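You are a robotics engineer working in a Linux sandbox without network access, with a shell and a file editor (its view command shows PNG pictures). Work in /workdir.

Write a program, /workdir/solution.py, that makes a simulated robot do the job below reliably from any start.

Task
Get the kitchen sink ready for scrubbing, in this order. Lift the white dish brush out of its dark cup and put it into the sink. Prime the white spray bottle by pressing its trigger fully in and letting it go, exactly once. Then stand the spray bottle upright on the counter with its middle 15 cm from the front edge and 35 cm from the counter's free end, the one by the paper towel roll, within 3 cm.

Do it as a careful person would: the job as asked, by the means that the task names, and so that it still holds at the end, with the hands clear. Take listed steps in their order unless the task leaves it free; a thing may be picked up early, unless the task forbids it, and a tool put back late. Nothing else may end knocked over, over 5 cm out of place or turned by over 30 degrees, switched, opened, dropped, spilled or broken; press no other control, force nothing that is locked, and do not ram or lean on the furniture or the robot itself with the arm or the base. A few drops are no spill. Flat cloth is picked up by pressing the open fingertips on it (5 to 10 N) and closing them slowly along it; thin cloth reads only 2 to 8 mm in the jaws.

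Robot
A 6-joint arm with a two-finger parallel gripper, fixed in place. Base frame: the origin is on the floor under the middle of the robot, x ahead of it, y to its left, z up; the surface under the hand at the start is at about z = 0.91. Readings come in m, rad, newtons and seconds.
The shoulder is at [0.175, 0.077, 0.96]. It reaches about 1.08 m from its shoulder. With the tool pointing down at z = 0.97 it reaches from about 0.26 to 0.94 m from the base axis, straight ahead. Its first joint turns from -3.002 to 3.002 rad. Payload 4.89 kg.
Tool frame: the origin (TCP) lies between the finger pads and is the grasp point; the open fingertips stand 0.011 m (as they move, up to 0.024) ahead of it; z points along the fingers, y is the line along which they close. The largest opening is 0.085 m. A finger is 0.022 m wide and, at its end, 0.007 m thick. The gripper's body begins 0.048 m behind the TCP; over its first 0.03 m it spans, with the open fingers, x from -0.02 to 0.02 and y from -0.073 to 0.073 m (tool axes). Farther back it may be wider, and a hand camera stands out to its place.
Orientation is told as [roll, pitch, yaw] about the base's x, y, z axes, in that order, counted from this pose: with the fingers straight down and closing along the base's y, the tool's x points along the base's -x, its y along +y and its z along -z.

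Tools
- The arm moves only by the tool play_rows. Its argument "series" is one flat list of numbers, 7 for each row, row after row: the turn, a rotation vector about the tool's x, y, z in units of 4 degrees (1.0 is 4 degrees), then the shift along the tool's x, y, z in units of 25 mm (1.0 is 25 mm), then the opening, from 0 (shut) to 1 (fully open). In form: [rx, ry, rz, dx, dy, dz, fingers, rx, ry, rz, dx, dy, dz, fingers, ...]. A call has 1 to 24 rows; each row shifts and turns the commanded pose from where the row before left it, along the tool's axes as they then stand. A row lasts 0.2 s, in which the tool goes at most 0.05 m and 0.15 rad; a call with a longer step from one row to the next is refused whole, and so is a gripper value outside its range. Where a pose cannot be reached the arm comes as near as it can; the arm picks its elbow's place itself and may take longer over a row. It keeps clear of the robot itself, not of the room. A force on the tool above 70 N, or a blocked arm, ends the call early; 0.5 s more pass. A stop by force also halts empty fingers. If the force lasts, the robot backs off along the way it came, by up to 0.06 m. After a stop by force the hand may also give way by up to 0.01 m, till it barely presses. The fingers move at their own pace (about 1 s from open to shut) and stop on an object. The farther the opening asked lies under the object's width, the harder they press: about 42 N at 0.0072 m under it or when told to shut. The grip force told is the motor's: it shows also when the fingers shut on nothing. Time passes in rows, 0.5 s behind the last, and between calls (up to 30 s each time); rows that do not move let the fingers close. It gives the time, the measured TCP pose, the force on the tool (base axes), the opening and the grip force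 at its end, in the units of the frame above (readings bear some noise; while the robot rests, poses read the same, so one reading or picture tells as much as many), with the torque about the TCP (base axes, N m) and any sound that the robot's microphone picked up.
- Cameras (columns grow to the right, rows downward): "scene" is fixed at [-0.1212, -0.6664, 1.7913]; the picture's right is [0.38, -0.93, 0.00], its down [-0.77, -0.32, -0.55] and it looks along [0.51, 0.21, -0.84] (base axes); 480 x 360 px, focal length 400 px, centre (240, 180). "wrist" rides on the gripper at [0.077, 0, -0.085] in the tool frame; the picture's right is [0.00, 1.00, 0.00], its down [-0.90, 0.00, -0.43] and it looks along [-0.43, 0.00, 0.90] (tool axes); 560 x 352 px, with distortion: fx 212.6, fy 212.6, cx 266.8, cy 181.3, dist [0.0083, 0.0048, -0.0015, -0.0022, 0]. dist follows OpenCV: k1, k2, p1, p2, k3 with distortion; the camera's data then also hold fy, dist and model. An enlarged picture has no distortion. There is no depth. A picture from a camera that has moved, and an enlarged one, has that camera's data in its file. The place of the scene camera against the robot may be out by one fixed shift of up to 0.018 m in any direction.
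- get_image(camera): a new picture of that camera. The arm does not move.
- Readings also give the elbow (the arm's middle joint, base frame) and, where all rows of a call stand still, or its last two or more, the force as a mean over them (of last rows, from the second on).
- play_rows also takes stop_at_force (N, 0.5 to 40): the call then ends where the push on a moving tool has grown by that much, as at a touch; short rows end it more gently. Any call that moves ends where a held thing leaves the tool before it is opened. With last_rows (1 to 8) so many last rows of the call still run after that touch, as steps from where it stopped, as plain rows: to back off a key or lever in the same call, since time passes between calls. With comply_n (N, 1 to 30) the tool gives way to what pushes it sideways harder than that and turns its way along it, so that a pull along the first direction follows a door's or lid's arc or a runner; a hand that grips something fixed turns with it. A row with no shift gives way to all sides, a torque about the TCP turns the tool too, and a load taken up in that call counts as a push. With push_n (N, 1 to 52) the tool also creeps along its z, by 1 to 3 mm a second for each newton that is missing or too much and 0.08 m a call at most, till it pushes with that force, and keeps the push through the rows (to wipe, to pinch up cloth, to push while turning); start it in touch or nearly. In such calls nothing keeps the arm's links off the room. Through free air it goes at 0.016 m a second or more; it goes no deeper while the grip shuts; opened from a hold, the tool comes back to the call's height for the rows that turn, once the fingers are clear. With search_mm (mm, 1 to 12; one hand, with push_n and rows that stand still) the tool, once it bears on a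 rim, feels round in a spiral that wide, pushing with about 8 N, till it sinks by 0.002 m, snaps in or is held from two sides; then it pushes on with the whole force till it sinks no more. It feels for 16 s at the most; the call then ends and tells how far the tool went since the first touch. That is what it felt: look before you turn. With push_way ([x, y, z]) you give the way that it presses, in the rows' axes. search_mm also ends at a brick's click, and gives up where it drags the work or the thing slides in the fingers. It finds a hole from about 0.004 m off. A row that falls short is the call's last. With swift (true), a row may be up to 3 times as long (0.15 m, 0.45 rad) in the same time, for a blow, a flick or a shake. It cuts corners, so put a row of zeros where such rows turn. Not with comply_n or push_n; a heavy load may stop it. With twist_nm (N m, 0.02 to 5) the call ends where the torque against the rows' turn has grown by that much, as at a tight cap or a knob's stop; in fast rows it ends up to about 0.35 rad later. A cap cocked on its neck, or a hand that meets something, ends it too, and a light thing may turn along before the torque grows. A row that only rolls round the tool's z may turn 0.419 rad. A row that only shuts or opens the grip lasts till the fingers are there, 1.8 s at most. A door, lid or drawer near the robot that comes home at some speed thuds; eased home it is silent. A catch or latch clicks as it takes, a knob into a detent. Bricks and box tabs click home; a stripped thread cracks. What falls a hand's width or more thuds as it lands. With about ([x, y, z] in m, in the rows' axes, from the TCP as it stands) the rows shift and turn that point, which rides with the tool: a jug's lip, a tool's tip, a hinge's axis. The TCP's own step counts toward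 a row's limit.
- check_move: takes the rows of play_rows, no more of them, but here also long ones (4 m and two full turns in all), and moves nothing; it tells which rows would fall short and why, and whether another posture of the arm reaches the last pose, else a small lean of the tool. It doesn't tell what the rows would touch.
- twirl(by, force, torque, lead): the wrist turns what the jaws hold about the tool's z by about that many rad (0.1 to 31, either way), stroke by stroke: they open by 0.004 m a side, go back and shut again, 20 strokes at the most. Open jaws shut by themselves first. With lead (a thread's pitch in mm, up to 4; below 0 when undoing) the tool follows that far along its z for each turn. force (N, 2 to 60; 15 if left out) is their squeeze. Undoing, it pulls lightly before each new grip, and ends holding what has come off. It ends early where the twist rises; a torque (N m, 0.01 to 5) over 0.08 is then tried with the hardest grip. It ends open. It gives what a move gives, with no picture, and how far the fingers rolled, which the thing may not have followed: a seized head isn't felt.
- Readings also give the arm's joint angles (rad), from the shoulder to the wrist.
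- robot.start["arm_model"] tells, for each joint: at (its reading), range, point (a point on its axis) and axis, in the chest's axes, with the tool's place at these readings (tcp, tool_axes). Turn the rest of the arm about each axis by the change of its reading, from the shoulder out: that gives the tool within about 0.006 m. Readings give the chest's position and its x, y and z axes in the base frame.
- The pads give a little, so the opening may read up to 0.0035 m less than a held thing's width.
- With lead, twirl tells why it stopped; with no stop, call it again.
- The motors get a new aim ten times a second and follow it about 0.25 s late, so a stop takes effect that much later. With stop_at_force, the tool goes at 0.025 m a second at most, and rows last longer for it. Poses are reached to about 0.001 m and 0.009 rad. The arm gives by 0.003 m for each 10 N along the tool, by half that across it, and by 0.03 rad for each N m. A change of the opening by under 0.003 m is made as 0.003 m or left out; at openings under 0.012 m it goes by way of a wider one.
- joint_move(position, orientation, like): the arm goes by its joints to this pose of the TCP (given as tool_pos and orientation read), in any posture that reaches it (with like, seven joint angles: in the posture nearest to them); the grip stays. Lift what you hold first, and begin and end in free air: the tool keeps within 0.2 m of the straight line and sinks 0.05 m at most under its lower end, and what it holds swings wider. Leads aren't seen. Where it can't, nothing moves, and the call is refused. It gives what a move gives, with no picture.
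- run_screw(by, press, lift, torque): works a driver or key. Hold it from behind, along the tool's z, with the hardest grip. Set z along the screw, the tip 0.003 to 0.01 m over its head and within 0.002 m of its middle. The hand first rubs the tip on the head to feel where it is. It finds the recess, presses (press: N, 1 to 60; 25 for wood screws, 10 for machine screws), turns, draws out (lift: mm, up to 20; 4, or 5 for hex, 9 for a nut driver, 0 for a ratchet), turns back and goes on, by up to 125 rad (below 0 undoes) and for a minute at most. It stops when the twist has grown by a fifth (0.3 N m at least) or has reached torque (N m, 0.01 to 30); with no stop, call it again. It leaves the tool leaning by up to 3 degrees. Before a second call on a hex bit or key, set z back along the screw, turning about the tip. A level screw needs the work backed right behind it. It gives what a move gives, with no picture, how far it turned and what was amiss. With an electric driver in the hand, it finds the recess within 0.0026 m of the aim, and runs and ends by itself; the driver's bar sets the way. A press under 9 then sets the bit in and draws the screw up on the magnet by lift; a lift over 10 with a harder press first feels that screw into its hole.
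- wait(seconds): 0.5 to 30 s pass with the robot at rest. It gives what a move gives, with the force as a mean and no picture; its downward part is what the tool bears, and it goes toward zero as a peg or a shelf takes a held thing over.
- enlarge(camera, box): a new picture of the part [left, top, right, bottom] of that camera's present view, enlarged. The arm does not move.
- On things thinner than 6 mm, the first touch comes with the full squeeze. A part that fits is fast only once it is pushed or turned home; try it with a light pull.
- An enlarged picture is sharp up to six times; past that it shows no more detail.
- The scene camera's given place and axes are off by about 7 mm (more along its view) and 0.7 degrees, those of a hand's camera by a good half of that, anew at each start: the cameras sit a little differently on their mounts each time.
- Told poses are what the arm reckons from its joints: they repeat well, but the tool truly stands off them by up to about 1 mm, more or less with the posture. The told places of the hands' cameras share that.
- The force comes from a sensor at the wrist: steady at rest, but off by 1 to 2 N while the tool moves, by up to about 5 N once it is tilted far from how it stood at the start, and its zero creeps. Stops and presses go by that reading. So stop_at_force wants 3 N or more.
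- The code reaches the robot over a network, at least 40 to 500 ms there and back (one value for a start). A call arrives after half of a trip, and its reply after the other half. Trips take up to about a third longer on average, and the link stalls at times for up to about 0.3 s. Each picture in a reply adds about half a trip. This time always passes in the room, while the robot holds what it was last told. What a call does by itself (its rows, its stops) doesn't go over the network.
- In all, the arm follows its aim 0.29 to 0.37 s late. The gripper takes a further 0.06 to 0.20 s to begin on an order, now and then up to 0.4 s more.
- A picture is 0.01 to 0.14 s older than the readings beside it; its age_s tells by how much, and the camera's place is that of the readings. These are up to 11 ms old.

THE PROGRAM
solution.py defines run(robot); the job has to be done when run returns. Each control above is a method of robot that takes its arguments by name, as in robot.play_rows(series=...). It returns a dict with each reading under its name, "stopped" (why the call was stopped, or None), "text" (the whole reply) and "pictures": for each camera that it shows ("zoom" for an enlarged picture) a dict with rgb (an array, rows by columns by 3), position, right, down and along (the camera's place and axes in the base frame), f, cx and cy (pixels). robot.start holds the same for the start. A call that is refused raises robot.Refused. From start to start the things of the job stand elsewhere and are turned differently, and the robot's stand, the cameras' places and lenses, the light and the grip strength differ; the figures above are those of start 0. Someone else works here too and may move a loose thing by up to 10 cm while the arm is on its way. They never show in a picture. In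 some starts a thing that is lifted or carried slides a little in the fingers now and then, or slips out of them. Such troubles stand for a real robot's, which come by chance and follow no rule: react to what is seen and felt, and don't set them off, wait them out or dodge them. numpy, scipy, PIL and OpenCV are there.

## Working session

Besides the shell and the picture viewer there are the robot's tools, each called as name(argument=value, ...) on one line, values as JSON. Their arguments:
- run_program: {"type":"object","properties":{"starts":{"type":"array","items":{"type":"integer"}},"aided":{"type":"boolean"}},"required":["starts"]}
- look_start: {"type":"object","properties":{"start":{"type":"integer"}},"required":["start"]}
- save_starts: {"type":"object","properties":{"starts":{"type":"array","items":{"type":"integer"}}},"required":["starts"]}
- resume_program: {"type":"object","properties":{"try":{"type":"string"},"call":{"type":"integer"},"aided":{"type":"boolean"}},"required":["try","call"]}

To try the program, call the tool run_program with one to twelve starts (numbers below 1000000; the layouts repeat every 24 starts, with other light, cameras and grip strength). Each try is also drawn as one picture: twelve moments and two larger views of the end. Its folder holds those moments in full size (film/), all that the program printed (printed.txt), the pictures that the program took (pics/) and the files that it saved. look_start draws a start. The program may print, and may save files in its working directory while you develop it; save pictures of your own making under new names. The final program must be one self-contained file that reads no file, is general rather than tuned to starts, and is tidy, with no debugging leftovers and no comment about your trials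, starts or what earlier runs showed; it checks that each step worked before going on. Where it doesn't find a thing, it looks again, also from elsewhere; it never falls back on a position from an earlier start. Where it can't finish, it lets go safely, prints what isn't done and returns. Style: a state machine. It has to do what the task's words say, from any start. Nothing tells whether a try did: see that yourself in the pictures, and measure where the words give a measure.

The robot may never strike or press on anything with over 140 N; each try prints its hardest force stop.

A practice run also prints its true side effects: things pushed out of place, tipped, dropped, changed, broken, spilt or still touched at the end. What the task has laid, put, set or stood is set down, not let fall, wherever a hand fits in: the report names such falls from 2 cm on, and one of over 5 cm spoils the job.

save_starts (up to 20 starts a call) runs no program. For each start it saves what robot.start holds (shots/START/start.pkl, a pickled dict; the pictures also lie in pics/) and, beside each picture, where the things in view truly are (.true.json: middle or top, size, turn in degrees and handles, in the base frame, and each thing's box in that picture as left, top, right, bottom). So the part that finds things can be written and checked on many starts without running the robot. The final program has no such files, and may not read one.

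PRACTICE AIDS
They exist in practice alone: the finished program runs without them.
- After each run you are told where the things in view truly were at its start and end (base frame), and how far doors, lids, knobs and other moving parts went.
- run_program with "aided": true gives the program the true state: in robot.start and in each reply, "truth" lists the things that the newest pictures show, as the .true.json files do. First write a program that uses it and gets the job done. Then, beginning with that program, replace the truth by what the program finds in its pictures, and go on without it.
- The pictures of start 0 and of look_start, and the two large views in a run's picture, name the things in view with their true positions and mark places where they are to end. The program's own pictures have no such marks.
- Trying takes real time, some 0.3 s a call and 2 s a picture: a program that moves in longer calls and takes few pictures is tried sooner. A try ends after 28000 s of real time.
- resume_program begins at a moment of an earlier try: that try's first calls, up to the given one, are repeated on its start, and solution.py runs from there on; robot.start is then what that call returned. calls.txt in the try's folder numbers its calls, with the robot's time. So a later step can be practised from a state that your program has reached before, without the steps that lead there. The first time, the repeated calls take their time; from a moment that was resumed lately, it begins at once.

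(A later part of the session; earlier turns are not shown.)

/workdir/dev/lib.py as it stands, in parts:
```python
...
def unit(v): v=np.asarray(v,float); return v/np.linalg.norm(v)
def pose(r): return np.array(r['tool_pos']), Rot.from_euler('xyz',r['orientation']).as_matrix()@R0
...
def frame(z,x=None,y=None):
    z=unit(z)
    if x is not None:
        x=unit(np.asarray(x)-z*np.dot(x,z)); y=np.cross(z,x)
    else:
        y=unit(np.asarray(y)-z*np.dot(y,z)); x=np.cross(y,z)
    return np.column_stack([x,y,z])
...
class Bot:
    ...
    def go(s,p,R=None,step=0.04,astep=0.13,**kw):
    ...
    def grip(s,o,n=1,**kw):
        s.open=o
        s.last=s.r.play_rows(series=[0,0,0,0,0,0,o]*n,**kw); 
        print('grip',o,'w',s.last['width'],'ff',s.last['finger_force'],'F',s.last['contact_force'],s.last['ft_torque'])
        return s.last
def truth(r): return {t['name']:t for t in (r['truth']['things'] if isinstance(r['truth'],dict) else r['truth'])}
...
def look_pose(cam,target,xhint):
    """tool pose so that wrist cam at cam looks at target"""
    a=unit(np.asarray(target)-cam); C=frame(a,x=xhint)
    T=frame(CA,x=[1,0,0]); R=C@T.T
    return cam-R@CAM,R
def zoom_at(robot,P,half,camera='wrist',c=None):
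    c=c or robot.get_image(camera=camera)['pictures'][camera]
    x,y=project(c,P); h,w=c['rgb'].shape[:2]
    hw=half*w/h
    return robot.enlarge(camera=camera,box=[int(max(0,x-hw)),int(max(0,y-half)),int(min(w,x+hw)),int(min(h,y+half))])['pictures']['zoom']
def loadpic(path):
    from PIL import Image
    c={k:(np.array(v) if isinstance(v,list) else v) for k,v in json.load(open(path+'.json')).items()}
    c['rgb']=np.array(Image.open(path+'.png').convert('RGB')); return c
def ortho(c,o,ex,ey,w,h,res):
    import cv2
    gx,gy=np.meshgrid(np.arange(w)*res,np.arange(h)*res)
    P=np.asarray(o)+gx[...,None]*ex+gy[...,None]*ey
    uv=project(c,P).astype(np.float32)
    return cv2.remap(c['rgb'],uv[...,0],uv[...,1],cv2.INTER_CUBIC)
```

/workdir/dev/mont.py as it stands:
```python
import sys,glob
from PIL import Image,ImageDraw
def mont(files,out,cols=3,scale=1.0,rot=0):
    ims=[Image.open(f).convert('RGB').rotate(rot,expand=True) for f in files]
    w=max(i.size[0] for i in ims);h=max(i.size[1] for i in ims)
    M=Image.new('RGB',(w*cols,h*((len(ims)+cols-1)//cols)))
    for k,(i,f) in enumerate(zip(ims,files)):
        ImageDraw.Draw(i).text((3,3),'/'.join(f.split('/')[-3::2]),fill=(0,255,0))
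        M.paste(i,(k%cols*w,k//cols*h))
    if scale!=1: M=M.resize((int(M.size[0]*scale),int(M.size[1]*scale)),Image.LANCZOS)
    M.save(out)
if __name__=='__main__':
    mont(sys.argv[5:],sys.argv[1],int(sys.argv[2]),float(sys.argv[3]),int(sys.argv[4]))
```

View /workdir/dev/m.png

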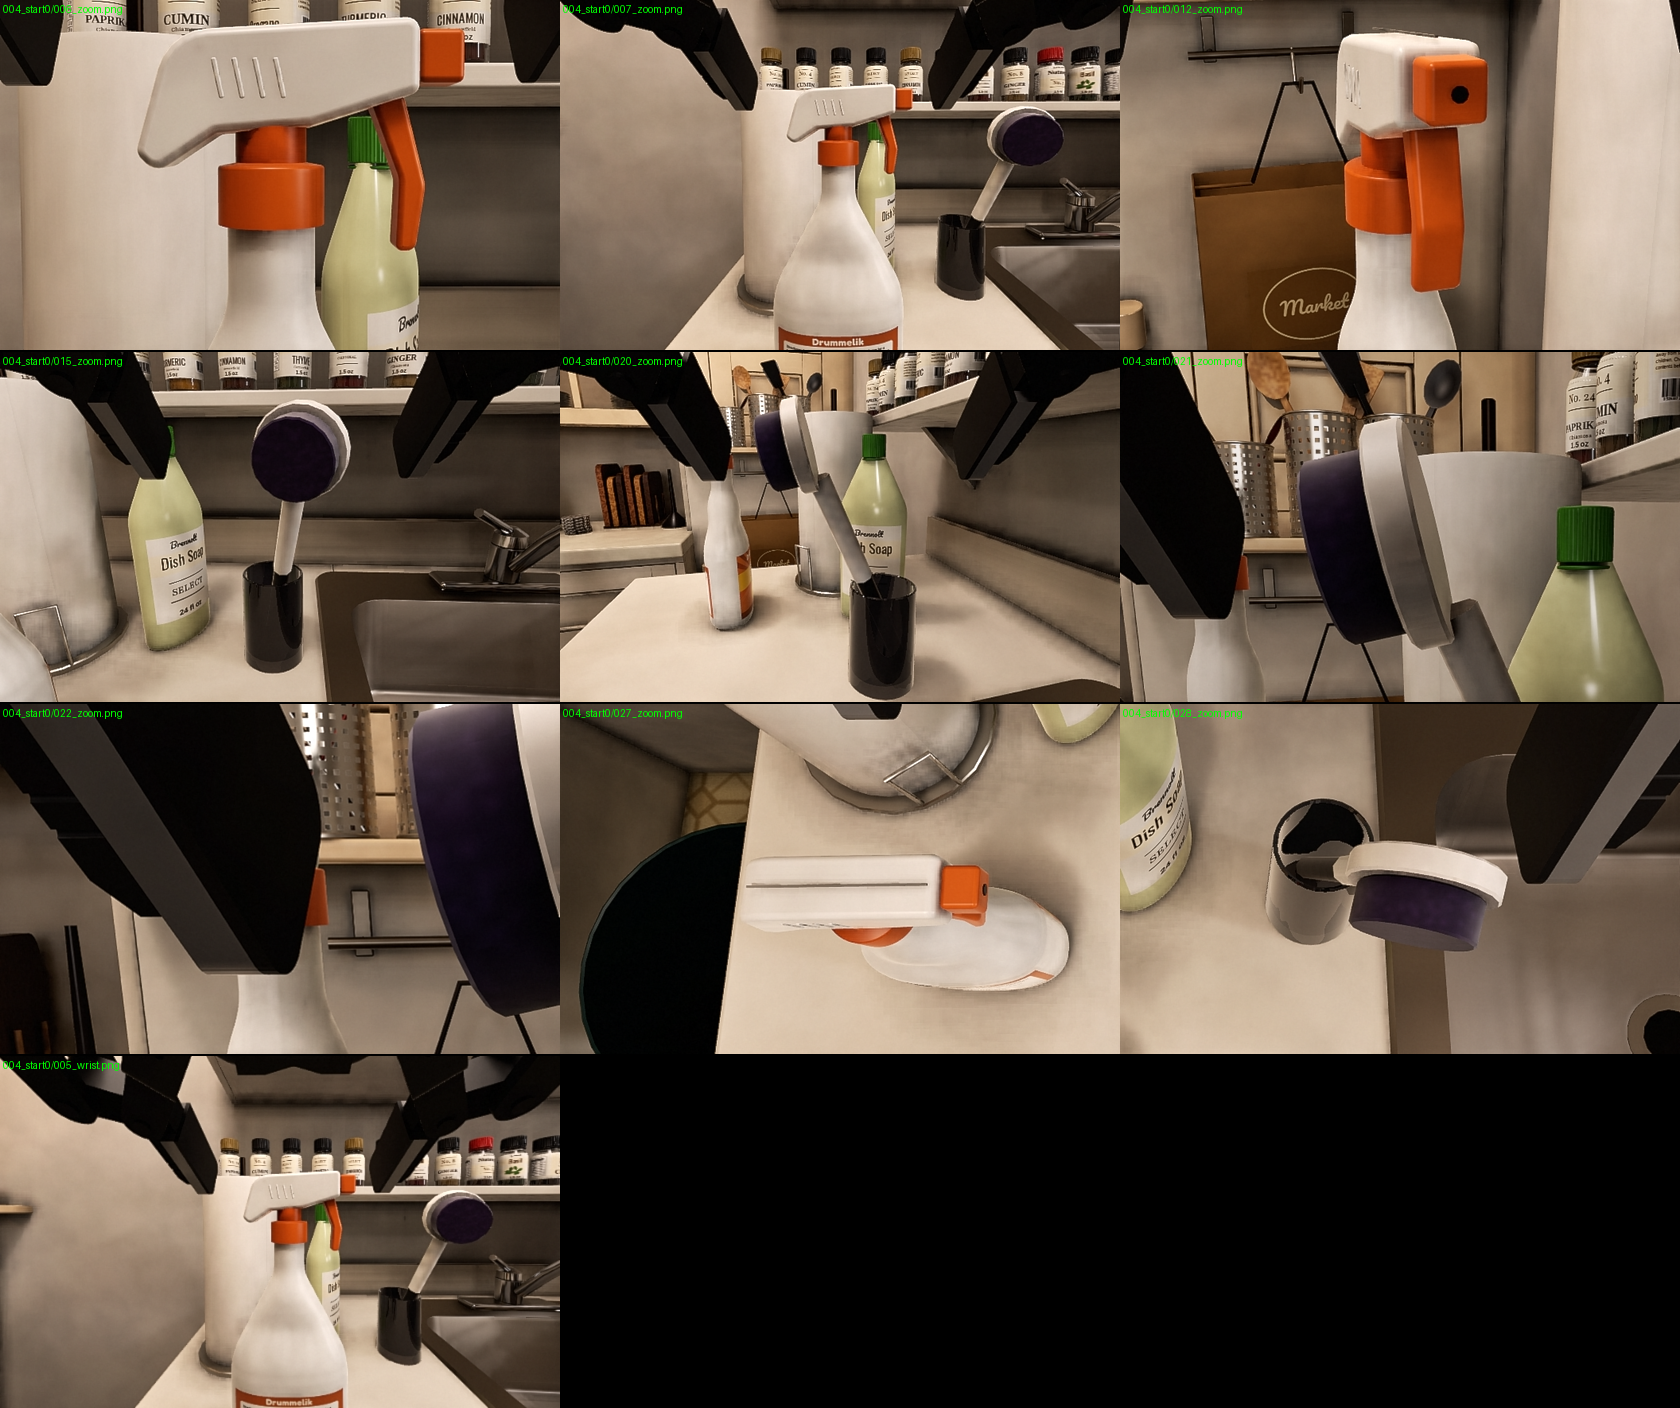

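```bash
cd /workdir && cat > dev/meas.py <<'E'
import sys; sys.path.insert(0,'/workdir/dev')
from lib import *
import cv2
u=unit([1,-1,0]);v=unit([1,1,0])
def K(a,c,z): return u*(a+0.4)+v*(c+0.28)+Z*z
def grid(c,o,ex,x0,x1,z0,z1,res,ey=Z):
    w=int((x1-x0)/res);h=int((z1-z0)/res)
    im=ortho(c,o+ex*x0+ey*z1,ex,-ey,w,h,res).copy()
    for x in np.arange(np.ceil(x0*100),x1*100):
        px=int((x/100-x0)/res); cv2.line(im,(px,0),(px,h),(0,160,255),1); cv2.putText(im,'%d'%x,(px+1,10),0,0.35,(0,255,0))
    for z in np.arange(np.ceil(z0*100),z1*100):
        py=int((z1-z/100)/res); cv2.line(im,(0,py),(w,py),(0,160,255),1); cv2.putText(im,'%d'%z,(0,py-1),0,0.35,(0,255,0))
    return im
if __name__=='__main__':
    A=grid(loadpic('runs/004_start0/pics/006_zoom'),K(0.196,-0.194,0),-v,-0.07,0.07,1.08,1.19,0.0002)
    B=grid(loadpic('runs/004_start0/pics/007_zoom'),K(0.196,-0.194,0),-v,-0.07,0.07,0.97,1.19,0.0004)
    d=unit(u*np.cos(np.radians(16))+v*np.sin(np.radians(16)))
    C=grid(loadpic('runs/004_start0/pics/020_zoom'),K(0.356,-0.373,0),d,-0.14,0.06,0.915,1.19,0.0005)
    h=min(A.shape[0],B.shape[0],C.shape[0])
    cv2.imwrite('dev/m.png',np.hstack([A[:h],B[:h],C[:h]])[...,::-1])
E
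python3 dev/meas.py
```

```text
(no output)
```

View /workdir/dev/m.png

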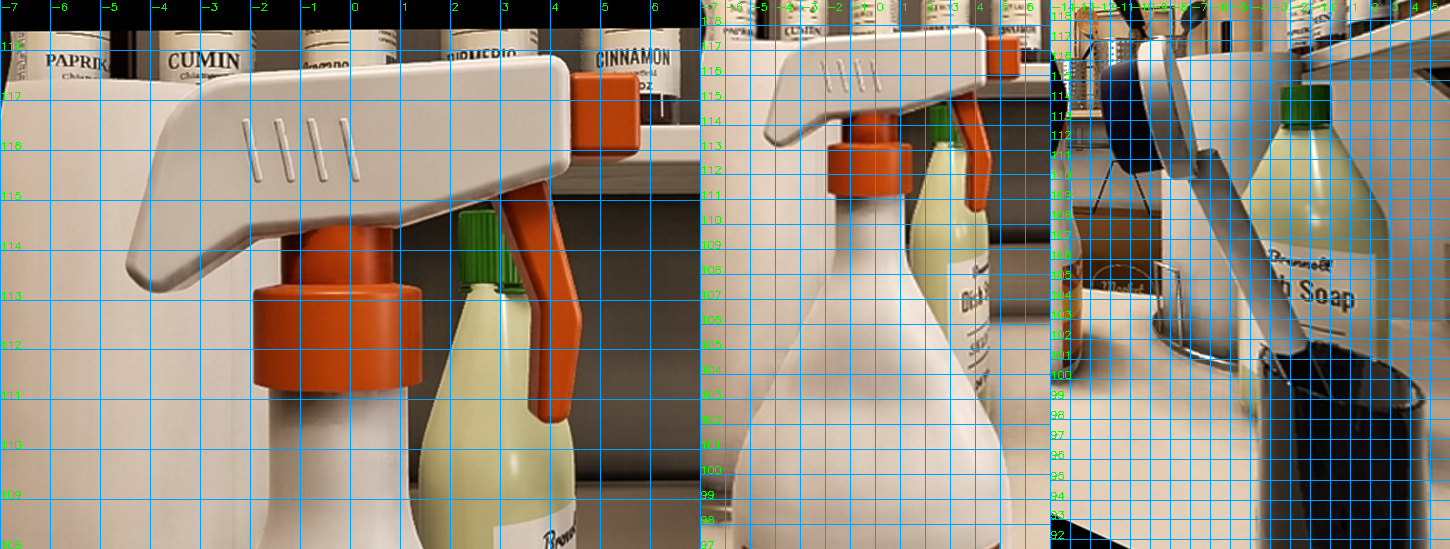

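```bash
cd /workdir && cat >> dev/lib.py <<'E'
def start_truth(s):
    T={}
    for c in('scene','wrist'):
        for t in json.load(open(f'/workdir/shots/{s%24}/pics/000_{c}.true.json'))['things']: T[t['name']]=t
    return T
def kframe(T):
    y=np.radians(T['kitchen sink']['yaw']);u=np.array([np.cos(y),np.sin(y),0]);v=np.array([-u[1],u[0],0])
    o=np.array(T['kitchen sink']['centre'])-u*0.28+v*0.725;o[2]=0
    return o,u,v
def grid(c,o,ex,x0,x1,z0,z1,res,ey=Z,step=1):
    import cv2
    w=int(round((x1-x0)/res));h=int(round((z1-z0)/res))
    im=ortho(c,o+ex*x0+ey*z1,ex,-ey,w,h,res).copy(); g=im.copy()
    for x in np.arange(np.ceil(x0*100/step)*step,x1*100,step):
        px=int((x/100-x0)/res); cv2.line(g,(px,0),(px,h),(0,160,255),1); cv2.putText(im,'%d'%x,(px+1,10),0,0.35,(0,255,0));cv2.putText(g,'%d'%x,(px+1,10),0,0.35,(0,255,0))
    for z in np.arange(np.ceil(z0*100/step)*step,z1*100,step):
        py=int((z1-z/100)/res); cv2.line(g,(0,py),(w,py),(0,160,255),1); cv2.putText(im,'%d'%z,(0,py-1),0,0.35,(0,255,0));cv2.putText(g,'%d'%z,(0,py-1),0,0.35,(0,255,0))
    return cv2.addWeighted(im,0.5,g,0.5,0)
E
cat > solution.py <<'E'
import sys; sys.path.insert(0,'/workdir/dev')
from lib import *
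def run(robot):
    b=Bot(robot)
    o,u,v=kframe(truth(robot.start))
    def K(a,c,z): return o+u*a+v*c+Z*z
    p,R=pose(b.last)
    r=b.go(p+Z*0.08)
    r=b.go(K(0.0,-0.4,1.33),frame(-Z,x=-u)); robot.get_image(camera='wrist')
    r=b.go(K(0.15,-0.65,1.2),frame(-Z,x=-u)); robot.get_image(camera='wrist')
    r=b.go(K(0.15,-0.65,1.2),frame(-Z-0.4*u,x=-u)); robot.get_image(camera='wrist')
    b.go(*look_pose(K(0.0,-0.45,1.25),K(0.4,-0.75,1.25),-Z)); robot.get_image(camera='wrist')
    b.go(*look_pose(K(0.0,-0.45,1.35),K(0.4,-0.45,1.4),-Z)); robot.get_image(camera='wrist')
    b.go(*look_pose(K(0.0,-0.45,1.15),K(0.4,-0.45,1.2),-Z)); robot.get_image(camera='wrist')
    tb=K(0.312,-0.385,1.05)
    b.go(*look_pose(K(0.10,-0.40,1.08),tb,-Z))
    zoom_at(robot,K(0.325,-0.383,1.03),40)
    b.go(K(0.12,-0.6,1.2),frame(-Z+0.5*v,x=-v))
    b.go(*look_pose(K(0.33,-0.60,1.12),tb,-Z))
    zoom_at(robot,K(0.325,-0.383,1.03),50);zoom_at(robot,K(0.275,-0.39,1.13),60)
E
```

```text
(no output)
```

run_program(starts=[9], aided=true)

```text
start 9: the program ran to its end; ended at 21 s after 22 calls; force stops 0; side effects: none; picture: runs/005_start9/film.png
truly, at the start (base frame, m): dish brush middle [0.712, -0.105, 1.044], turned -101.0 degrees; kitchen sink middle [0.68, -0.445, 0.826], turned 0.0 degrees; spray bottle trigger middle [0.447, 0.054, 1.135], turned to -0.0 degrees (shut 0.0, open 20.0); spray bottle middle [0.447, 0.09, 1.045], turned 90.0 degrees; kitchen counter top [0.55, 0.06, 0.91], turned 0.0 degrees; thyme jar middle [0.863, -0.11, 1.25], turned -58.0 degrees; cinnamon jar middle [0.863, -0.044, 1.25], turned -100.0 degrees; chili jar middle [0.863, -0.176, 1.25], turned -103.0 degrees; turmeric jar middle [0.863, 0.022, 1.25], turned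 -111.0 degrees; ginger jar middle [0.863, -0.242, 1.25], turned -123.0 degrees; dish soap bottle middle [0.789, 0.03, 1.035], turned -30.0 degrees; brush cup middle [0.756, -0.093, 0.96], turned 0.0 degrees; oregano jar middle [0.863, 0.088, 1.25], turned -121.0 degrees; nutmeg jar middle [0.863, -0.308, 1.25], turned -89.0 degrees
truly, at the end (base frame, m): dish brush middle [0.712, -0.105, 1.044], turned -101.0 degrees; kitchen sink middle [0.68, -0.445, 0.826], turned 0.0 degrees; spray bottle trigger middle [0.447, 0.054, 1.135], turned to -0.0 degrees (shut 0.0, open 20.0); spray bottle middle [0.447, 0.09, 1.045], turned 90.0 degrees; kitchen counter top [0.55, 0.06, 0.91], turned 0.0 degrees; ginger jar middle [0.863, -0.242, 1.25], turned -123.0 degrees; brush cup middle [0.756, -0.093, 0.96], turned 0.0 degrees; cinnamon jar middle [0.863, -0.044, 1.25], turned -100.0 degrees; faucet spout middle [0.797, -0.442, 1.049], turned to 0.0 degrees (shut -35.0, open 35.0); dish soap bottle middle [0.789, 0.03, 1.035], turned -30.0 degrees; turmeric jar middle [0.863, 0.022, 1.25], turned -111.0 degrees; faucet lever middle [0.922, -0.433, 1.007], turned to -0.0 degrees (shut 0.0, open 30.0); oregano jar middle [0.863, 0.088, 1.25], turned -121.0 degrees; paper towel roll middle [0.768, 0.171, 1.058], turned 0.0 degrees; cumin jar middle [0.863, 0.154, 1.25], turned -88.0 degrees; paper towel stand middle [0.766, 0.17, 1.075], turned -160.0 degrees
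truly, parts that move: spray bottle trigger turns from 0 (shut) to 20 (open) degrees: -0 at the start, -0 to -0 on the way, -0 at the end; faucet spout turns from -35 (shut) to 35 (open) degrees: 0 at the start, 0 to 0 on the way, 0 at the end; faucet lever turns from 0 (shut) to 30 (open) degrees: -0 at the start, -0 to -0 on the way, -0 at the end
go [ 0.462 -0.106  1.346] err [ 0.   0.  -0.6] 0.0 q [-0.586, -0.098, 0.0, 1.121, 1.025, 1.571, -0.586] F [0.0, -0.3, 0.1] w 0.0853
go [ 0.4  -0.12  1.33] err [0.4 0.2 0.6] 0.16 q [-0.723, -0.244, 0.0, 1.279, 1.035, 1.567, -0.721] F [0.9, -0.4, -0.5] w 0.0853
go [ 0.55 -0.37  1.2 ] err [-0.6 -0.9  0.1] 0.16 q [-0.869, 0.274, 0.0, 1.11, 1.381, 1.571, -0.869] F [0.0, 0.2, 0.4] w 0.0853
go [ 0.55 -0.37  1.2 ] err [0.5 0.  0.7] 0.5 q [-0.763, 0.499, 0.0, 0.761, 0.988, 1.831, -0.726] F [-1.0, 0.5, 1.0] w 0.0853
go [ 0.488 -0.236  1.283] err [-0.5  0.   0.7] 0.3 q [-0.908, -0.48, 0.0, 2.145, 2.772, 1.33, -0.119] F [1.3, 0.3, 1.9] w 0.0853
go [ 0.505 -0.17   1.396] err [ 0.7  0.  -0.2] 0.06 q [-1.176, -0.52, 0.0, 1.918, 2.255, 0.504, -0.646] F [2.3, 0.7, 1.7] w 0.0853
go [ 0.505 -0.17   1.196] err [-0.8  0.3 -0.8] 0.23 q [-1.182, -0.469, 0.0, 2.416, 2.803, 0.497, -0.649] F [1.8, 0.9, 1.5] w 0.0853
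go [ 0.613 -0.112  1.097] err [ 0.1 -0.  -0.8] 0.16 q [-0.709, -0.094, 0.0, 2.278, 3.002, 0.948, -0.503] F [1.0, -0.1, 1.0] w 0.0853
go [ 0.52 -0.32  1.2 ] err [ 0.3 -0.6  0.5] 0.29 q [-0.963, 0.342, 0.0, 0.984, 0.934, 1.314, -2.59] F [-0.2, 0.3, -0.1] w 0.0853
go [ 0.72  -0.206  1.117] err [ 0.3 -0.3 -0.6] 0.41 q [-0.686, 0.782, 0.0, 0.578, 0.731, 1.028, -2.519] F [0.1, -0.3, 0.9] w 0.0853
```

```bash
cd /workdir && ls runs/005_start9/pics/*.png | tr '\n' ' '; cat > dev/meas2.py <<'E'
import sys; sys.path.insert(0,'/workdir/dev')
from lib import *
import cv2,glob
o,u,v=kframe(start_truth(9))
def K(a,c,z): return o+u*a+v*c+Z*z
W=sorted(glob.glob('runs/005_start9/pics/*wrist.png'));Zs=sorted(glob.glob('runs/005_start9/pics/*zoom.png'))
L=lambda f:loadpic(f[:-4])
A=grid(L(W[2]),K(0,0,0.91),-v,0.3,1.1,-0.05,0.65,0.0013,ey=u,step=5)
B=grid(L(W[2]),K(0,0,0.742),-v,0.4,1.05,-0.05,0.65,0.0013,ey=u,step=5)
C=grid(L(W[4]),K(0,-0.725,0),u,0.15,0.65,0.85,1.55,0.0013,step=5)
cv2.imwrite('dev/m.png',np.hstack([A,B,C])[...,::-1])
from mont import mont
mont([W[1],W[5],W[6]]+Zs,'dev/m2.png',3,1,180)
E
python3 dev/meas2.py
```

```text
runs/005_start9/pics/000_scene.png runs/005_start9/pics/000_wrist.png runs/005_start9/pics/003_wrist.png runs/005_start9/pics/005_wrist.png runs/005_start9/pics/008_wrist.png runs/005_start9/pics/010_wrist.png runs/005_start9/pics/013_wrist.png runs/005_start9/pics/015_wrist.png runs/005_start9/pics/017_wrist.png runs/005_start9/pics/018_zoom.png runs/005_start9/pics/022_wrist.png runs/005_start9/pics/023_zoom.png runs/005_start9/pics/024_wrist.png runs/005_start9/pics/025_zoom.png 
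```

View /workdir/dev/m.png

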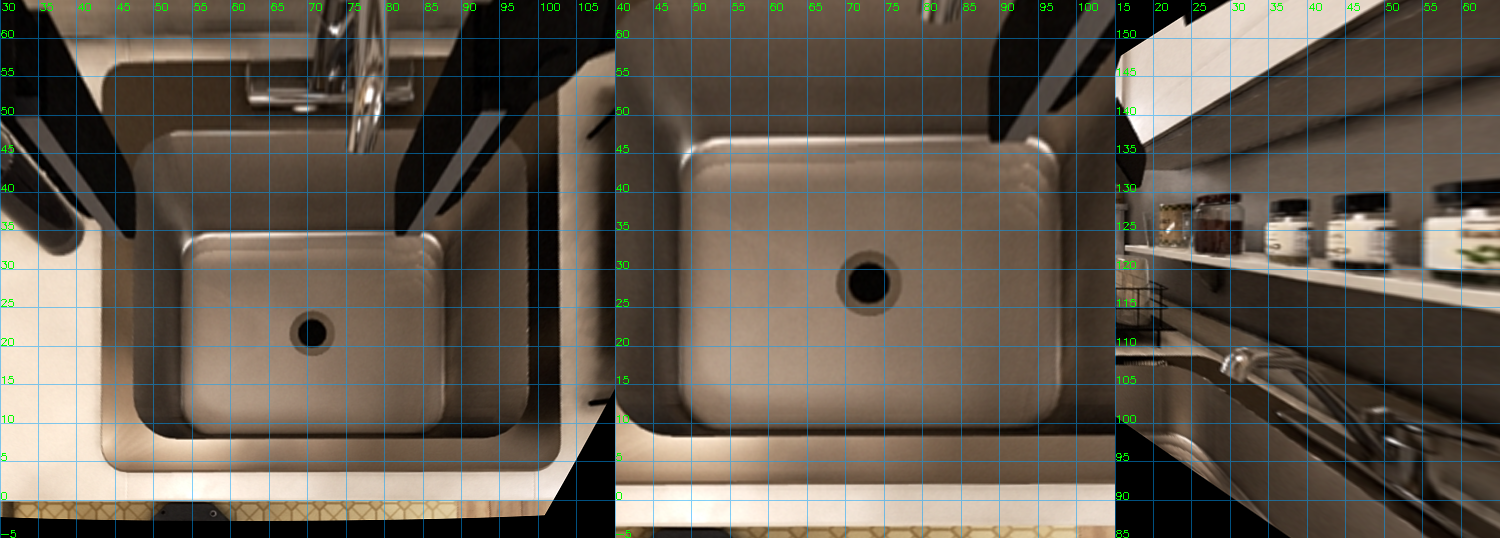

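View /workdir/dev/m2.png

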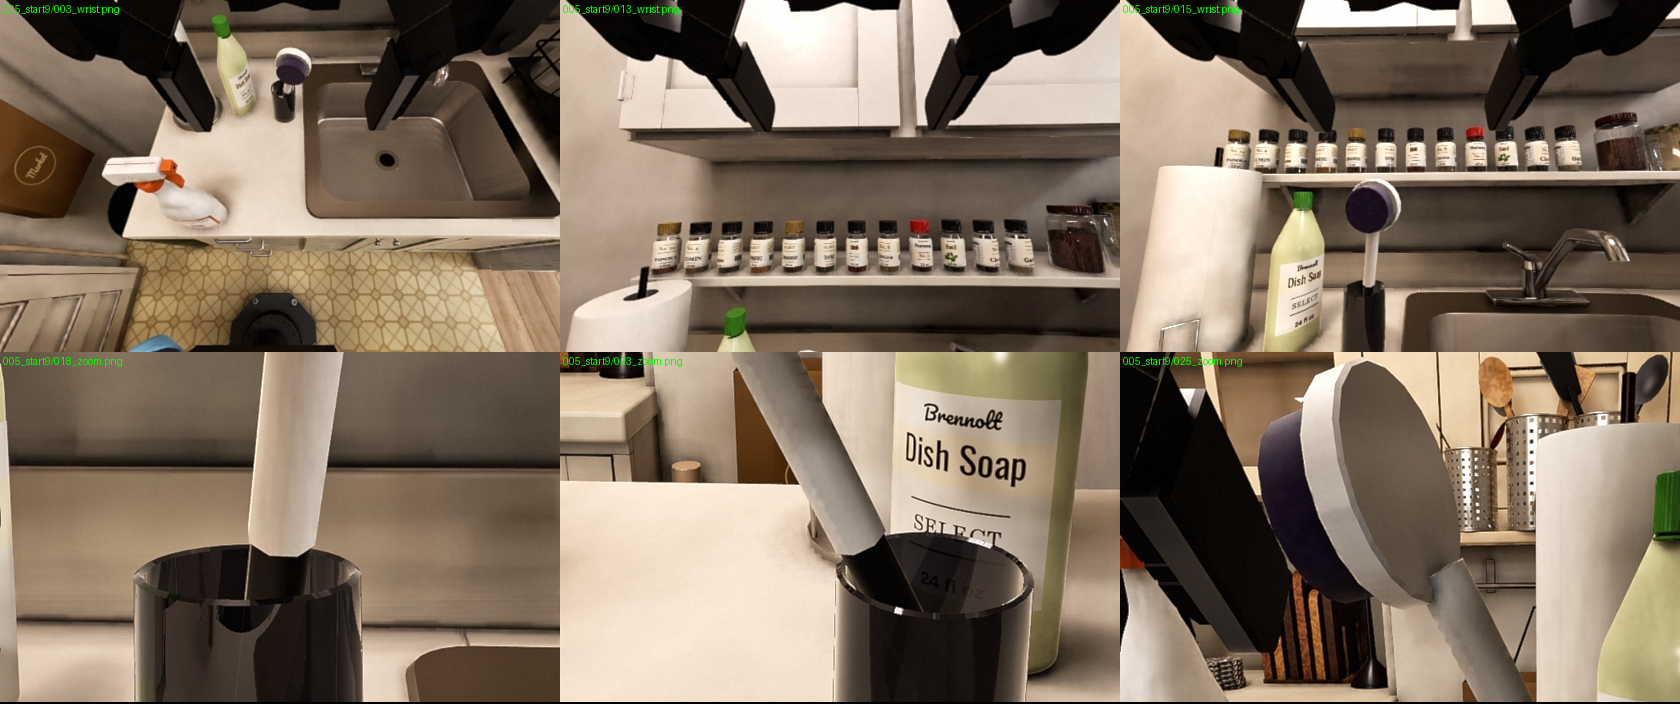

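```bash
cd /workdir && cat >> dev/lib.py <<'E'
def ray(c,uv):
    import cv2
    uv=np.asarray(uv,float); sh=uv.shape[:-1]
    Km=np.array([[c['f'],0,c['cx']],[0,c.get('fy',c['f']),c['cy']],[0,0,1]])
    n=cv2.undistortPoints(uv.reshape(-1,1,2),Km,np.array(c.get('dist',np.zeros(5)),float)).reshape(*sh,2)
    d=n[...,:1]*c['right']+n[...,1:]*c['down']+c['along']
    return d/np.linalg.norm(d,axis=-1,keepdims=True)
def tri(obs):
    A=np.zeros((3,3));b=np.zeros(3)
    for c,uv in obs:
        d=ray(c,uv);M=np.eye(3)-np.outer(d,d);A+=M;b+=M@c['position']
    return np.linalg.solve(A,b)
E
python3 - <<'E'
import sys; sys.path.insert(0,'/workdir/dev')
from lib import *
o,u,v=kframe(start_truth(9))
A=loadpic('runs/005_start9/pics/013_wrist');B=loadpic('runs/005_start9/pics/015_wrist')
f=lambda x,y:(559-x,351-y)
print('cab',tri([(A,f(280,127)),(B,f(282,33))])-o)
print('cab under back',tri([(A,f(280,161)),(B,f(282,101))])-o)
print('shelf',tri([(A,f(285,283)),(B,f(285,178))])-o)
d=ray(A,f(62,128)); print('cab left end',A['position']+d*(o[0]+0.27-A['position'][0])/d[0]-o)
C=loadpic('runs/005_start9/pics/018_zoom');D=loadpic('runs/005_start9/pics/023_zoom');E=loadpic('runs/005_start9/pics/025_zoom')
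g=lambda x,y:(559-x,349-y)
# handle planes
def plane(c,p,q):
    n=unit(np.cross(ray(c,p),ray(c,q)));return n,n@c['position']
n1,d1=plane(C,g(301.5,0),g(283,195));n2,d2=plane(D,g(194,0),g(305,192))
h=unit(np.cross(n1,n2));h*=np.sign(h[2]);p=np.linalg.solve([n1,n2,[0,0,1]],[d1,d2,1.05])
print('handle dir',h,np.degrees(np.arccos(h[2])),np.degrees(np.arctan2(h[1],h[0])),'at z=1.05',p-o)
print('dia front',np.linalg.norm(p-C['position'])*np.arccos(ray(C,g(257,80))@ray(C,g(331,87))),'side',np.linalg.norm(p-D['position'])*np.arccos(ray(D,g(226,108))@ray(D,g(270,82))))
def online(c,uv):
    d=ray(c,uv);t=np.linalg.lstsq(np.c_[h,-d],c['position']-p,rcond=None)[0];return t[0]
print('white end',online(D,g(305,192)),'top end',online(E,g(327,215)), 'foot',(0.92-1.05)/h[2])
A=loadpic('runs/004_start0/pics/015_zoom');B=loadpic('runs/004_start0/pics/021_zoom')
E
```

```text
cab [ 0.39749378 -0.42795726  1.48130871]
cab under back [ 0.66060113 -0.41463685  1.45848651]
shelf [ 0.42953063 -0.43581762  1.18590665]
cab left end [ 0.27       -0.15201799  1.437548  ]
handle dir [-0.46939697 -0.10152103  0.87713167] 28.70172928127418 -167.79605701075155 at z=1.05 [ 0.31902848 -0.3871957   1.05      ]
dia front 0.017657100221974257 side 0.015357823750489953
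white end -0.029913570060964116 top end 0.07293399710709855 foot -0.14821035944777058
```

```bash
cd /workdir && cat > solution.py <<'E'
import sys; sys.path.insert(0,'/workdir/dev')
from lib import *
def rot(ax,deg): return Rot.from_rotvec(unit(ax)*np.radians(deg)).as_matrix()
def run(robot):
    b=Bot(robot)
    T=truth(robot.start)
    o,u,v=kframe(T)
    def K(a,c,z): return o+u*a+v*c+Z*z
    def show(*names):
        robot.get_image(camera='wrist'); T=truth(robot.get_image(camera='scene'))|truth(b.last)
        for n in names:
            if n in T:
                t=T[n];d=np.array(t['centre'])-o
                print('   #',n,np.round([d@u,d@v,d[2]],3),{k:t[k] for k in('yaw','tilt','foot_top_z','now') if k in t})
        return T
    p,R=pose(b.last)
    b.go(p+Z*(1.33-p[2]))
    b.go(K(0.0,-0.4,1.33),frame(-Z,x=-u)); show('dish brush','spray bottle')
    h=unit(-0.46*u-0.1*v+0.88*Z); g=K(0.319,-0.387,1.05)+h*0.012
    w=unit(v-h*(v@h)); z=unit(w*np.cos(np.radians(15))-h*np.sin(np.radians(15)))
    Rg=frame(z,x=-h); print('z',z@u,z@v,z[2])
    b.open=0.6
    b.go(K(0.15,-0.55,1.25),frame(-Z+0.7*v,x=-v))
    b.go(g-z*0.1,Rg); show('dish brush','brush cup')
    b.go(g-z*0.004,step=0.02); show('dish brush')
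    b.grip(0.0); show('dish brush')
    p,R=pose(b.last)
    b.go(p+h*0.05,step=0.01); b.go(p+h*0.13+Z*0.03,step=0.02); show('dish brush','brush cup')
    Rl=frame(-Z*np.cos(np.radians(21))-v*np.sin(np.radians(21)),x=-v)
    b.go(K(0.19,-0.55,1.17),step=0.03)
    b.go(K(0.19,-0.66,1.0),Rl,step=0.03); show('dish brush')
    b.go(K(0.19,-0.66,0.82),Rl,step=0.03); show('dish brush')
    b.go(K(0.19,-0.66,0.75),Rl,step=0.005,stop_at_force=4); print(b.last['text']); show('dish brush')
    b.grip(0.4); show('dish brush')
    p,R=pose(b.last)
    b.go(p+Z*0.1,step=0.02); show('dish brush')
    b.go(K(0.1,-0.6,1.25),frame(-Z,x=-u)); T=show('dish brush','spray bottle')
    # trigger
    t=T['spray bottle'];y=np.radians(t['yaw']);f=-np.array([np.cos(y),np.sin(y),0]);ax=np.array(t['centre'])-f*0.002;ax[2]=0
    s=np.cross(Z,f); th=np.radians(30)
    z=s*np.cos(th)-Z*np.sin(th); Rt=frame(z,x=-Z)
    g=ax+f*0.015+Z*1.110
    b.open=0.078/0.085
    b.go(g-z*0.12+Z*0.08-v*0.1,frame(z-Z,x=-s))
    b.go(g-z*0.09,Rt); show('spray bottle','spray bottle trigger')
    b.go(g-z*0.004,step=0.015); show('spray bottle','spray bottle trigger')
    for wd in(0.070,0.066,0.062,0.058,0.054,0.050,0.046,0.0):
        p,R=pose(b.last); b.open=wd/0.085
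        if 0.05<wd<0.064: b.go(p-f*0.002)
        b.grip(wd/0.085,n=3); T=truth(b.last); print('   #',T['spray bottle trigger']['now'],T['spray bottle']['tilt'],T['spray bottle']['centre'],T['spray bottle']['yaw'])
    show('spray bottle','spray bottle trigger')
    for wd in(0.056,0.06,0.064,0.07,0.078):
        p,R=pose(b.last); b.open=wd/0.085
        if 0.05<wd<0.065: b.go(p+f*0.002)
        b.grip(wd/0.085,n=3); T=truth(b.last); print('   #',T['spray bottle trigger']['now'],T['spray bottle']['tilt'],T['spray bottle']['centre'],T['spray bottle']['yaw'])
    b.go(g-z*0.09,step=0.02); show('spray bottle','spray bottle trigger')
    Rd=frame(-Z,x=-s); b.open=0.7
    b.go(ax-s*0.08+Z*1.25,frame(z-Z,x=-s));b.go(ax+Z*1.25,Rd); show('spray bottle')
    b.go(ax+Z*1.168,step=0.02); b.grip(0); show('spray bottle')
    print(robot.wait(seconds=0.5)['contact_force'])
    b.go(ax+Z*1.195,step=0.01); print(robot.wait(seconds=0.5)['contact_force']); show('spray bottle')
    b.go(K(0.15,-0.35,1.195),step=0.02); show('spray bottle')
    b.go(K(0.15,-0.35,1.16),step=0.004,stop_at_force=4); print(b.last['text']); show('spray bottle')
    b.grip(0.7); b.go(K(0.15,-0.35,1.3));show('spray bottle','spray bottle trigger')
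E
```

```text
(no output)
```

run_program(starts=[0], aided=true)

```text
start 0: the program ran to its end; ended at 105 s after 91 calls; force stops 0; side effects: spray cleaner tipped; dish brush was dragged, not carried; picture: runs/006_start0/film.png
truly, at the start (base frame, m): dish brush middle [0.429, -0.577, 1.044], turned -146.0 degrees; kitchen sink middle [0.166, -0.795, 0.826], turned -45.0 degrees; spray bottle trigger middle [0.456, -0.385, 1.135], turned to -0.0 degrees (shut 0.0, open 20.0); spray bottle middle [0.482, -0.36, 1.045], turned 45.0 degrees; kitchen counter top [0.431, -0.346, 0.91], turned -45.0 degrees; paper towel roll middle [0.665, -0.422, 1.058], turned -45.0 degrees; oregano jar middle [0.673, -0.548, 1.25], turned -166.0 degrees; turmeric jar middle [0.626, -0.595, 1.25], turned -156.0 degrees; cumin jar middle [0.719, -0.502, 1.25], turned -133.0 degrees; cinnamon jar middle [0.579, -0.642, 1.25], turned -145.0 degrees; paprika jar middle [0.766, -0.455, 1.25], turned -97.0 degrees; dish soap bottle middle [0.579, -0.537, 1.035], turned -75.0 degrees; thyme jar middle [0.533, -0.688, 1.25], turned -103.0 degrees; paper towel stand middle [0.662, -0.421, 1.075], turned 155.0 degrees; chili jar middle [0.486, -0.735, 1.25], turned -148.0 degrees; brush cup middle [0.469, -0.6, 0.96], turned -45.0 degrees
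truly, at the end (base frame, m): dish brush middle [0.489, -0.619, 1.043], turned -124.0 degrees; kitchen sink middle [0.166, -0.795, 0.826], turned -45.0 degrees; spray bottle trigger middle [0.266, -0.54, 0.935], turned to -0.0 degrees (shut 0.0, open 20.0); spray bottle middle [0.363, -0.536, 0.937], turned -65.0 degrees; kitchen counter top [0.431, -0.346, 0.91], turned -45.0 degrees; cinnamon jar middle [0.579, -0.642, 1.25], turned -145.0 degrees; thyme jar middle [0.533, -0.688, 1.25], turned -103.0 degrees; turmeric jar middle [0.626, -0.595, 1.25], turned -156.0 degrees; chili jar middle [0.486, -0.735, 1.25], turned -148.0 degrees; oregano jar middle [0.673, -0.548, 1.25], turned -166.0 degrees; ginger jar middle [0.439, -0.782, 1.25], turned -168.0 degrees; dish soap bottle middle [0.579, -0.537, 1.035], turned -75.0 degrees; cumin jar middle [0.719, -0.502, 1.25], turned -133.0 degrees; nutmeg jar middle [0.393, -0.828, 1.25], turned -134.0 degrees; paper towel roll middle [0.665, -0.422, 1.058], turned -45.0 degrees; paprika jar middle [0.766, -0.455, 1.25], turned -97.0 degrees
truly, parts that move: spray bottle trigger turns from 0 (shut) to 20 (open) degrees: -0 at the start, -0 to 20 on the way, -0 at the end; faucet spout turns from -35 (shut) to 35 (open) degrees: 0 at the start, 0 to 0 on the way, 0 at the end; faucet lever turns from 0 (shut) to 30 (open) degrees: -0 at the start, -0 to -0 on the way, -0 at the end
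155] err [ 0.1  0.3 -1. ] 0.24 q [-1.199, -0.445, 0.0, 2.419, 2.986, 1.211, -0.208] F [0.0, -2.3, 3.1] w 0.0781
   # spray bottle [ 0.195 -0.193  1.045] {'yaw': 43.0, 'tilt': 0, 'foot_top_z': [0.91, 1.18]}
   # spray bottle trigger [ 0.194 -0.23   1.135] {'now': -0.0}
go [ 0.427 -0.302  1.25 ] err [ 0.2 -0.6  0.5] 0.29 q [-1.045, -0.354, 0.0, 1.792, 1.95, 1.44, -0.223] F [0.7, -0.8, 0.9] w 0.06
go [ 0.483 -0.359  1.25 ] err [0.2 0.8 0. ] 0.35 q [-0.946, 0.15, 0.0, 1.129, 1.274, 1.571, -0.157] F [0.1, 0.2, -0.8] w 0.06
   # spray bottle [ 0.195 -0.193  1.045] {'yaw': 43.0, 'tilt': 0, 'foot_top_z': [0.91, 1.18]}
go [ 0.483 -0.359  1.168] err [ 1.   1.8 17.7] 0.69 q [-0.948, 0.115, 0.0, 1.34, 1.456, 1.562, -0.159] F [3.9, 4.9, 34.4] w 0.0688
grip 0 w 0.0691 ff 5.7 F [1.7, 2.4, 9.1] [-0.05, 0.08, -0.03]
   # spray bottle [ 0.194 -0.207  1.048] {'yaw': 44.0, 'tilt': 6, 'foot_top_z': [0.908, 1.188]}
[1.6, 2.3, 9.1]
STOP stopped in row 3: the held thing left the tool; the commanded pose is now the measured one
go [ 0.483 -0.359  1.195] err [ 0.3 -0.5 -0.6] 0.53 q [-0.948, 0.122, 0.0, 1.309, 1.428, 1.571, -0.164] F [1.8, 2.0, 5.8] w 0.0355
[1.1, 0.1, 0.7]
   # spray bottle [ 0.195 -0.203  1.047] {'yaw': 44.0, 'tilt': 4, 'foot_top_z': [0.908, 1.186]}
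go [ 0.339 -0.438  1.195] err [ 0.3 -0.2 -0.2] 0.38 q [-1.26, 0.035, 0.0, 1.401, 1.433, 1.576, -0.478] F [0.1, 0.7, -0.2] w 0.0
   # spray bottle [ 0.245 -0.409  0.937] {'yaw': -55.0, 'tilt': 98, 'foot_top_z': [0.88, 0.995]}
go [ 0.339 -0.438  1.16 ] err [-0.   0.5 -0.2] 0.13 q [-1.26, 0.026, 0.0, 1.501, 1.524, 1.578, -0.478] F [-0.4, 0.1, 0.2] w 0.0
time: 100.2
tool_pos: [0.3392, -0.4374, 1.1598]
orientation: [-0.005, 0.005, -0.784]
contact_force: [-0.4, 0.1, 0.2]
ft_torque: [-0.01, -0.06, 0.02]
width: 0.0
finger_force: 34.3
joint angles: [-1.26, 0.026, 0.0, 1.501, 1.524, 1.578, -0.478]
elbow: [0.0699, -0.008, 1.3851]
joints allow a turn about the tool's z of: [3.491, -2.443]
chest position: [0.0003, 0.0, 0.96]
chest axes: [[1.0, 0.0, 0.0], [0.0, 1.0, 0.0], [0.0, 0.0, 1.0]]
   # spray bottle [ 0.236 -0.403  0.937] {'yaw': -65.0, 'tilt': 91, 'foot_top_z': [0.905, 0.97]}
grip 0.7 w 0.0595 ff 0.0 F [-0.2, 0.1, 0.3] [-0.01, -0.05, 0.03]
go [ 0.339 -0.438  1.3  ] err [-0.7 -0.4  0.2] 0.11 q [-1.262, 0.105, 0.0, 1.047, 1.15, 1.578, -0.48] F [0.3, 0.7, -0.5] w 0.0595
   # spray bottle [ 0.236 -0.403  0.937] {'yaw': -65.0, 'tilt': 91, 'foot_top_z': [0.905, 0.97]}
   # spray bottle trigger [ 0.17  -0.474  0.935] {'now': -0.0}
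```

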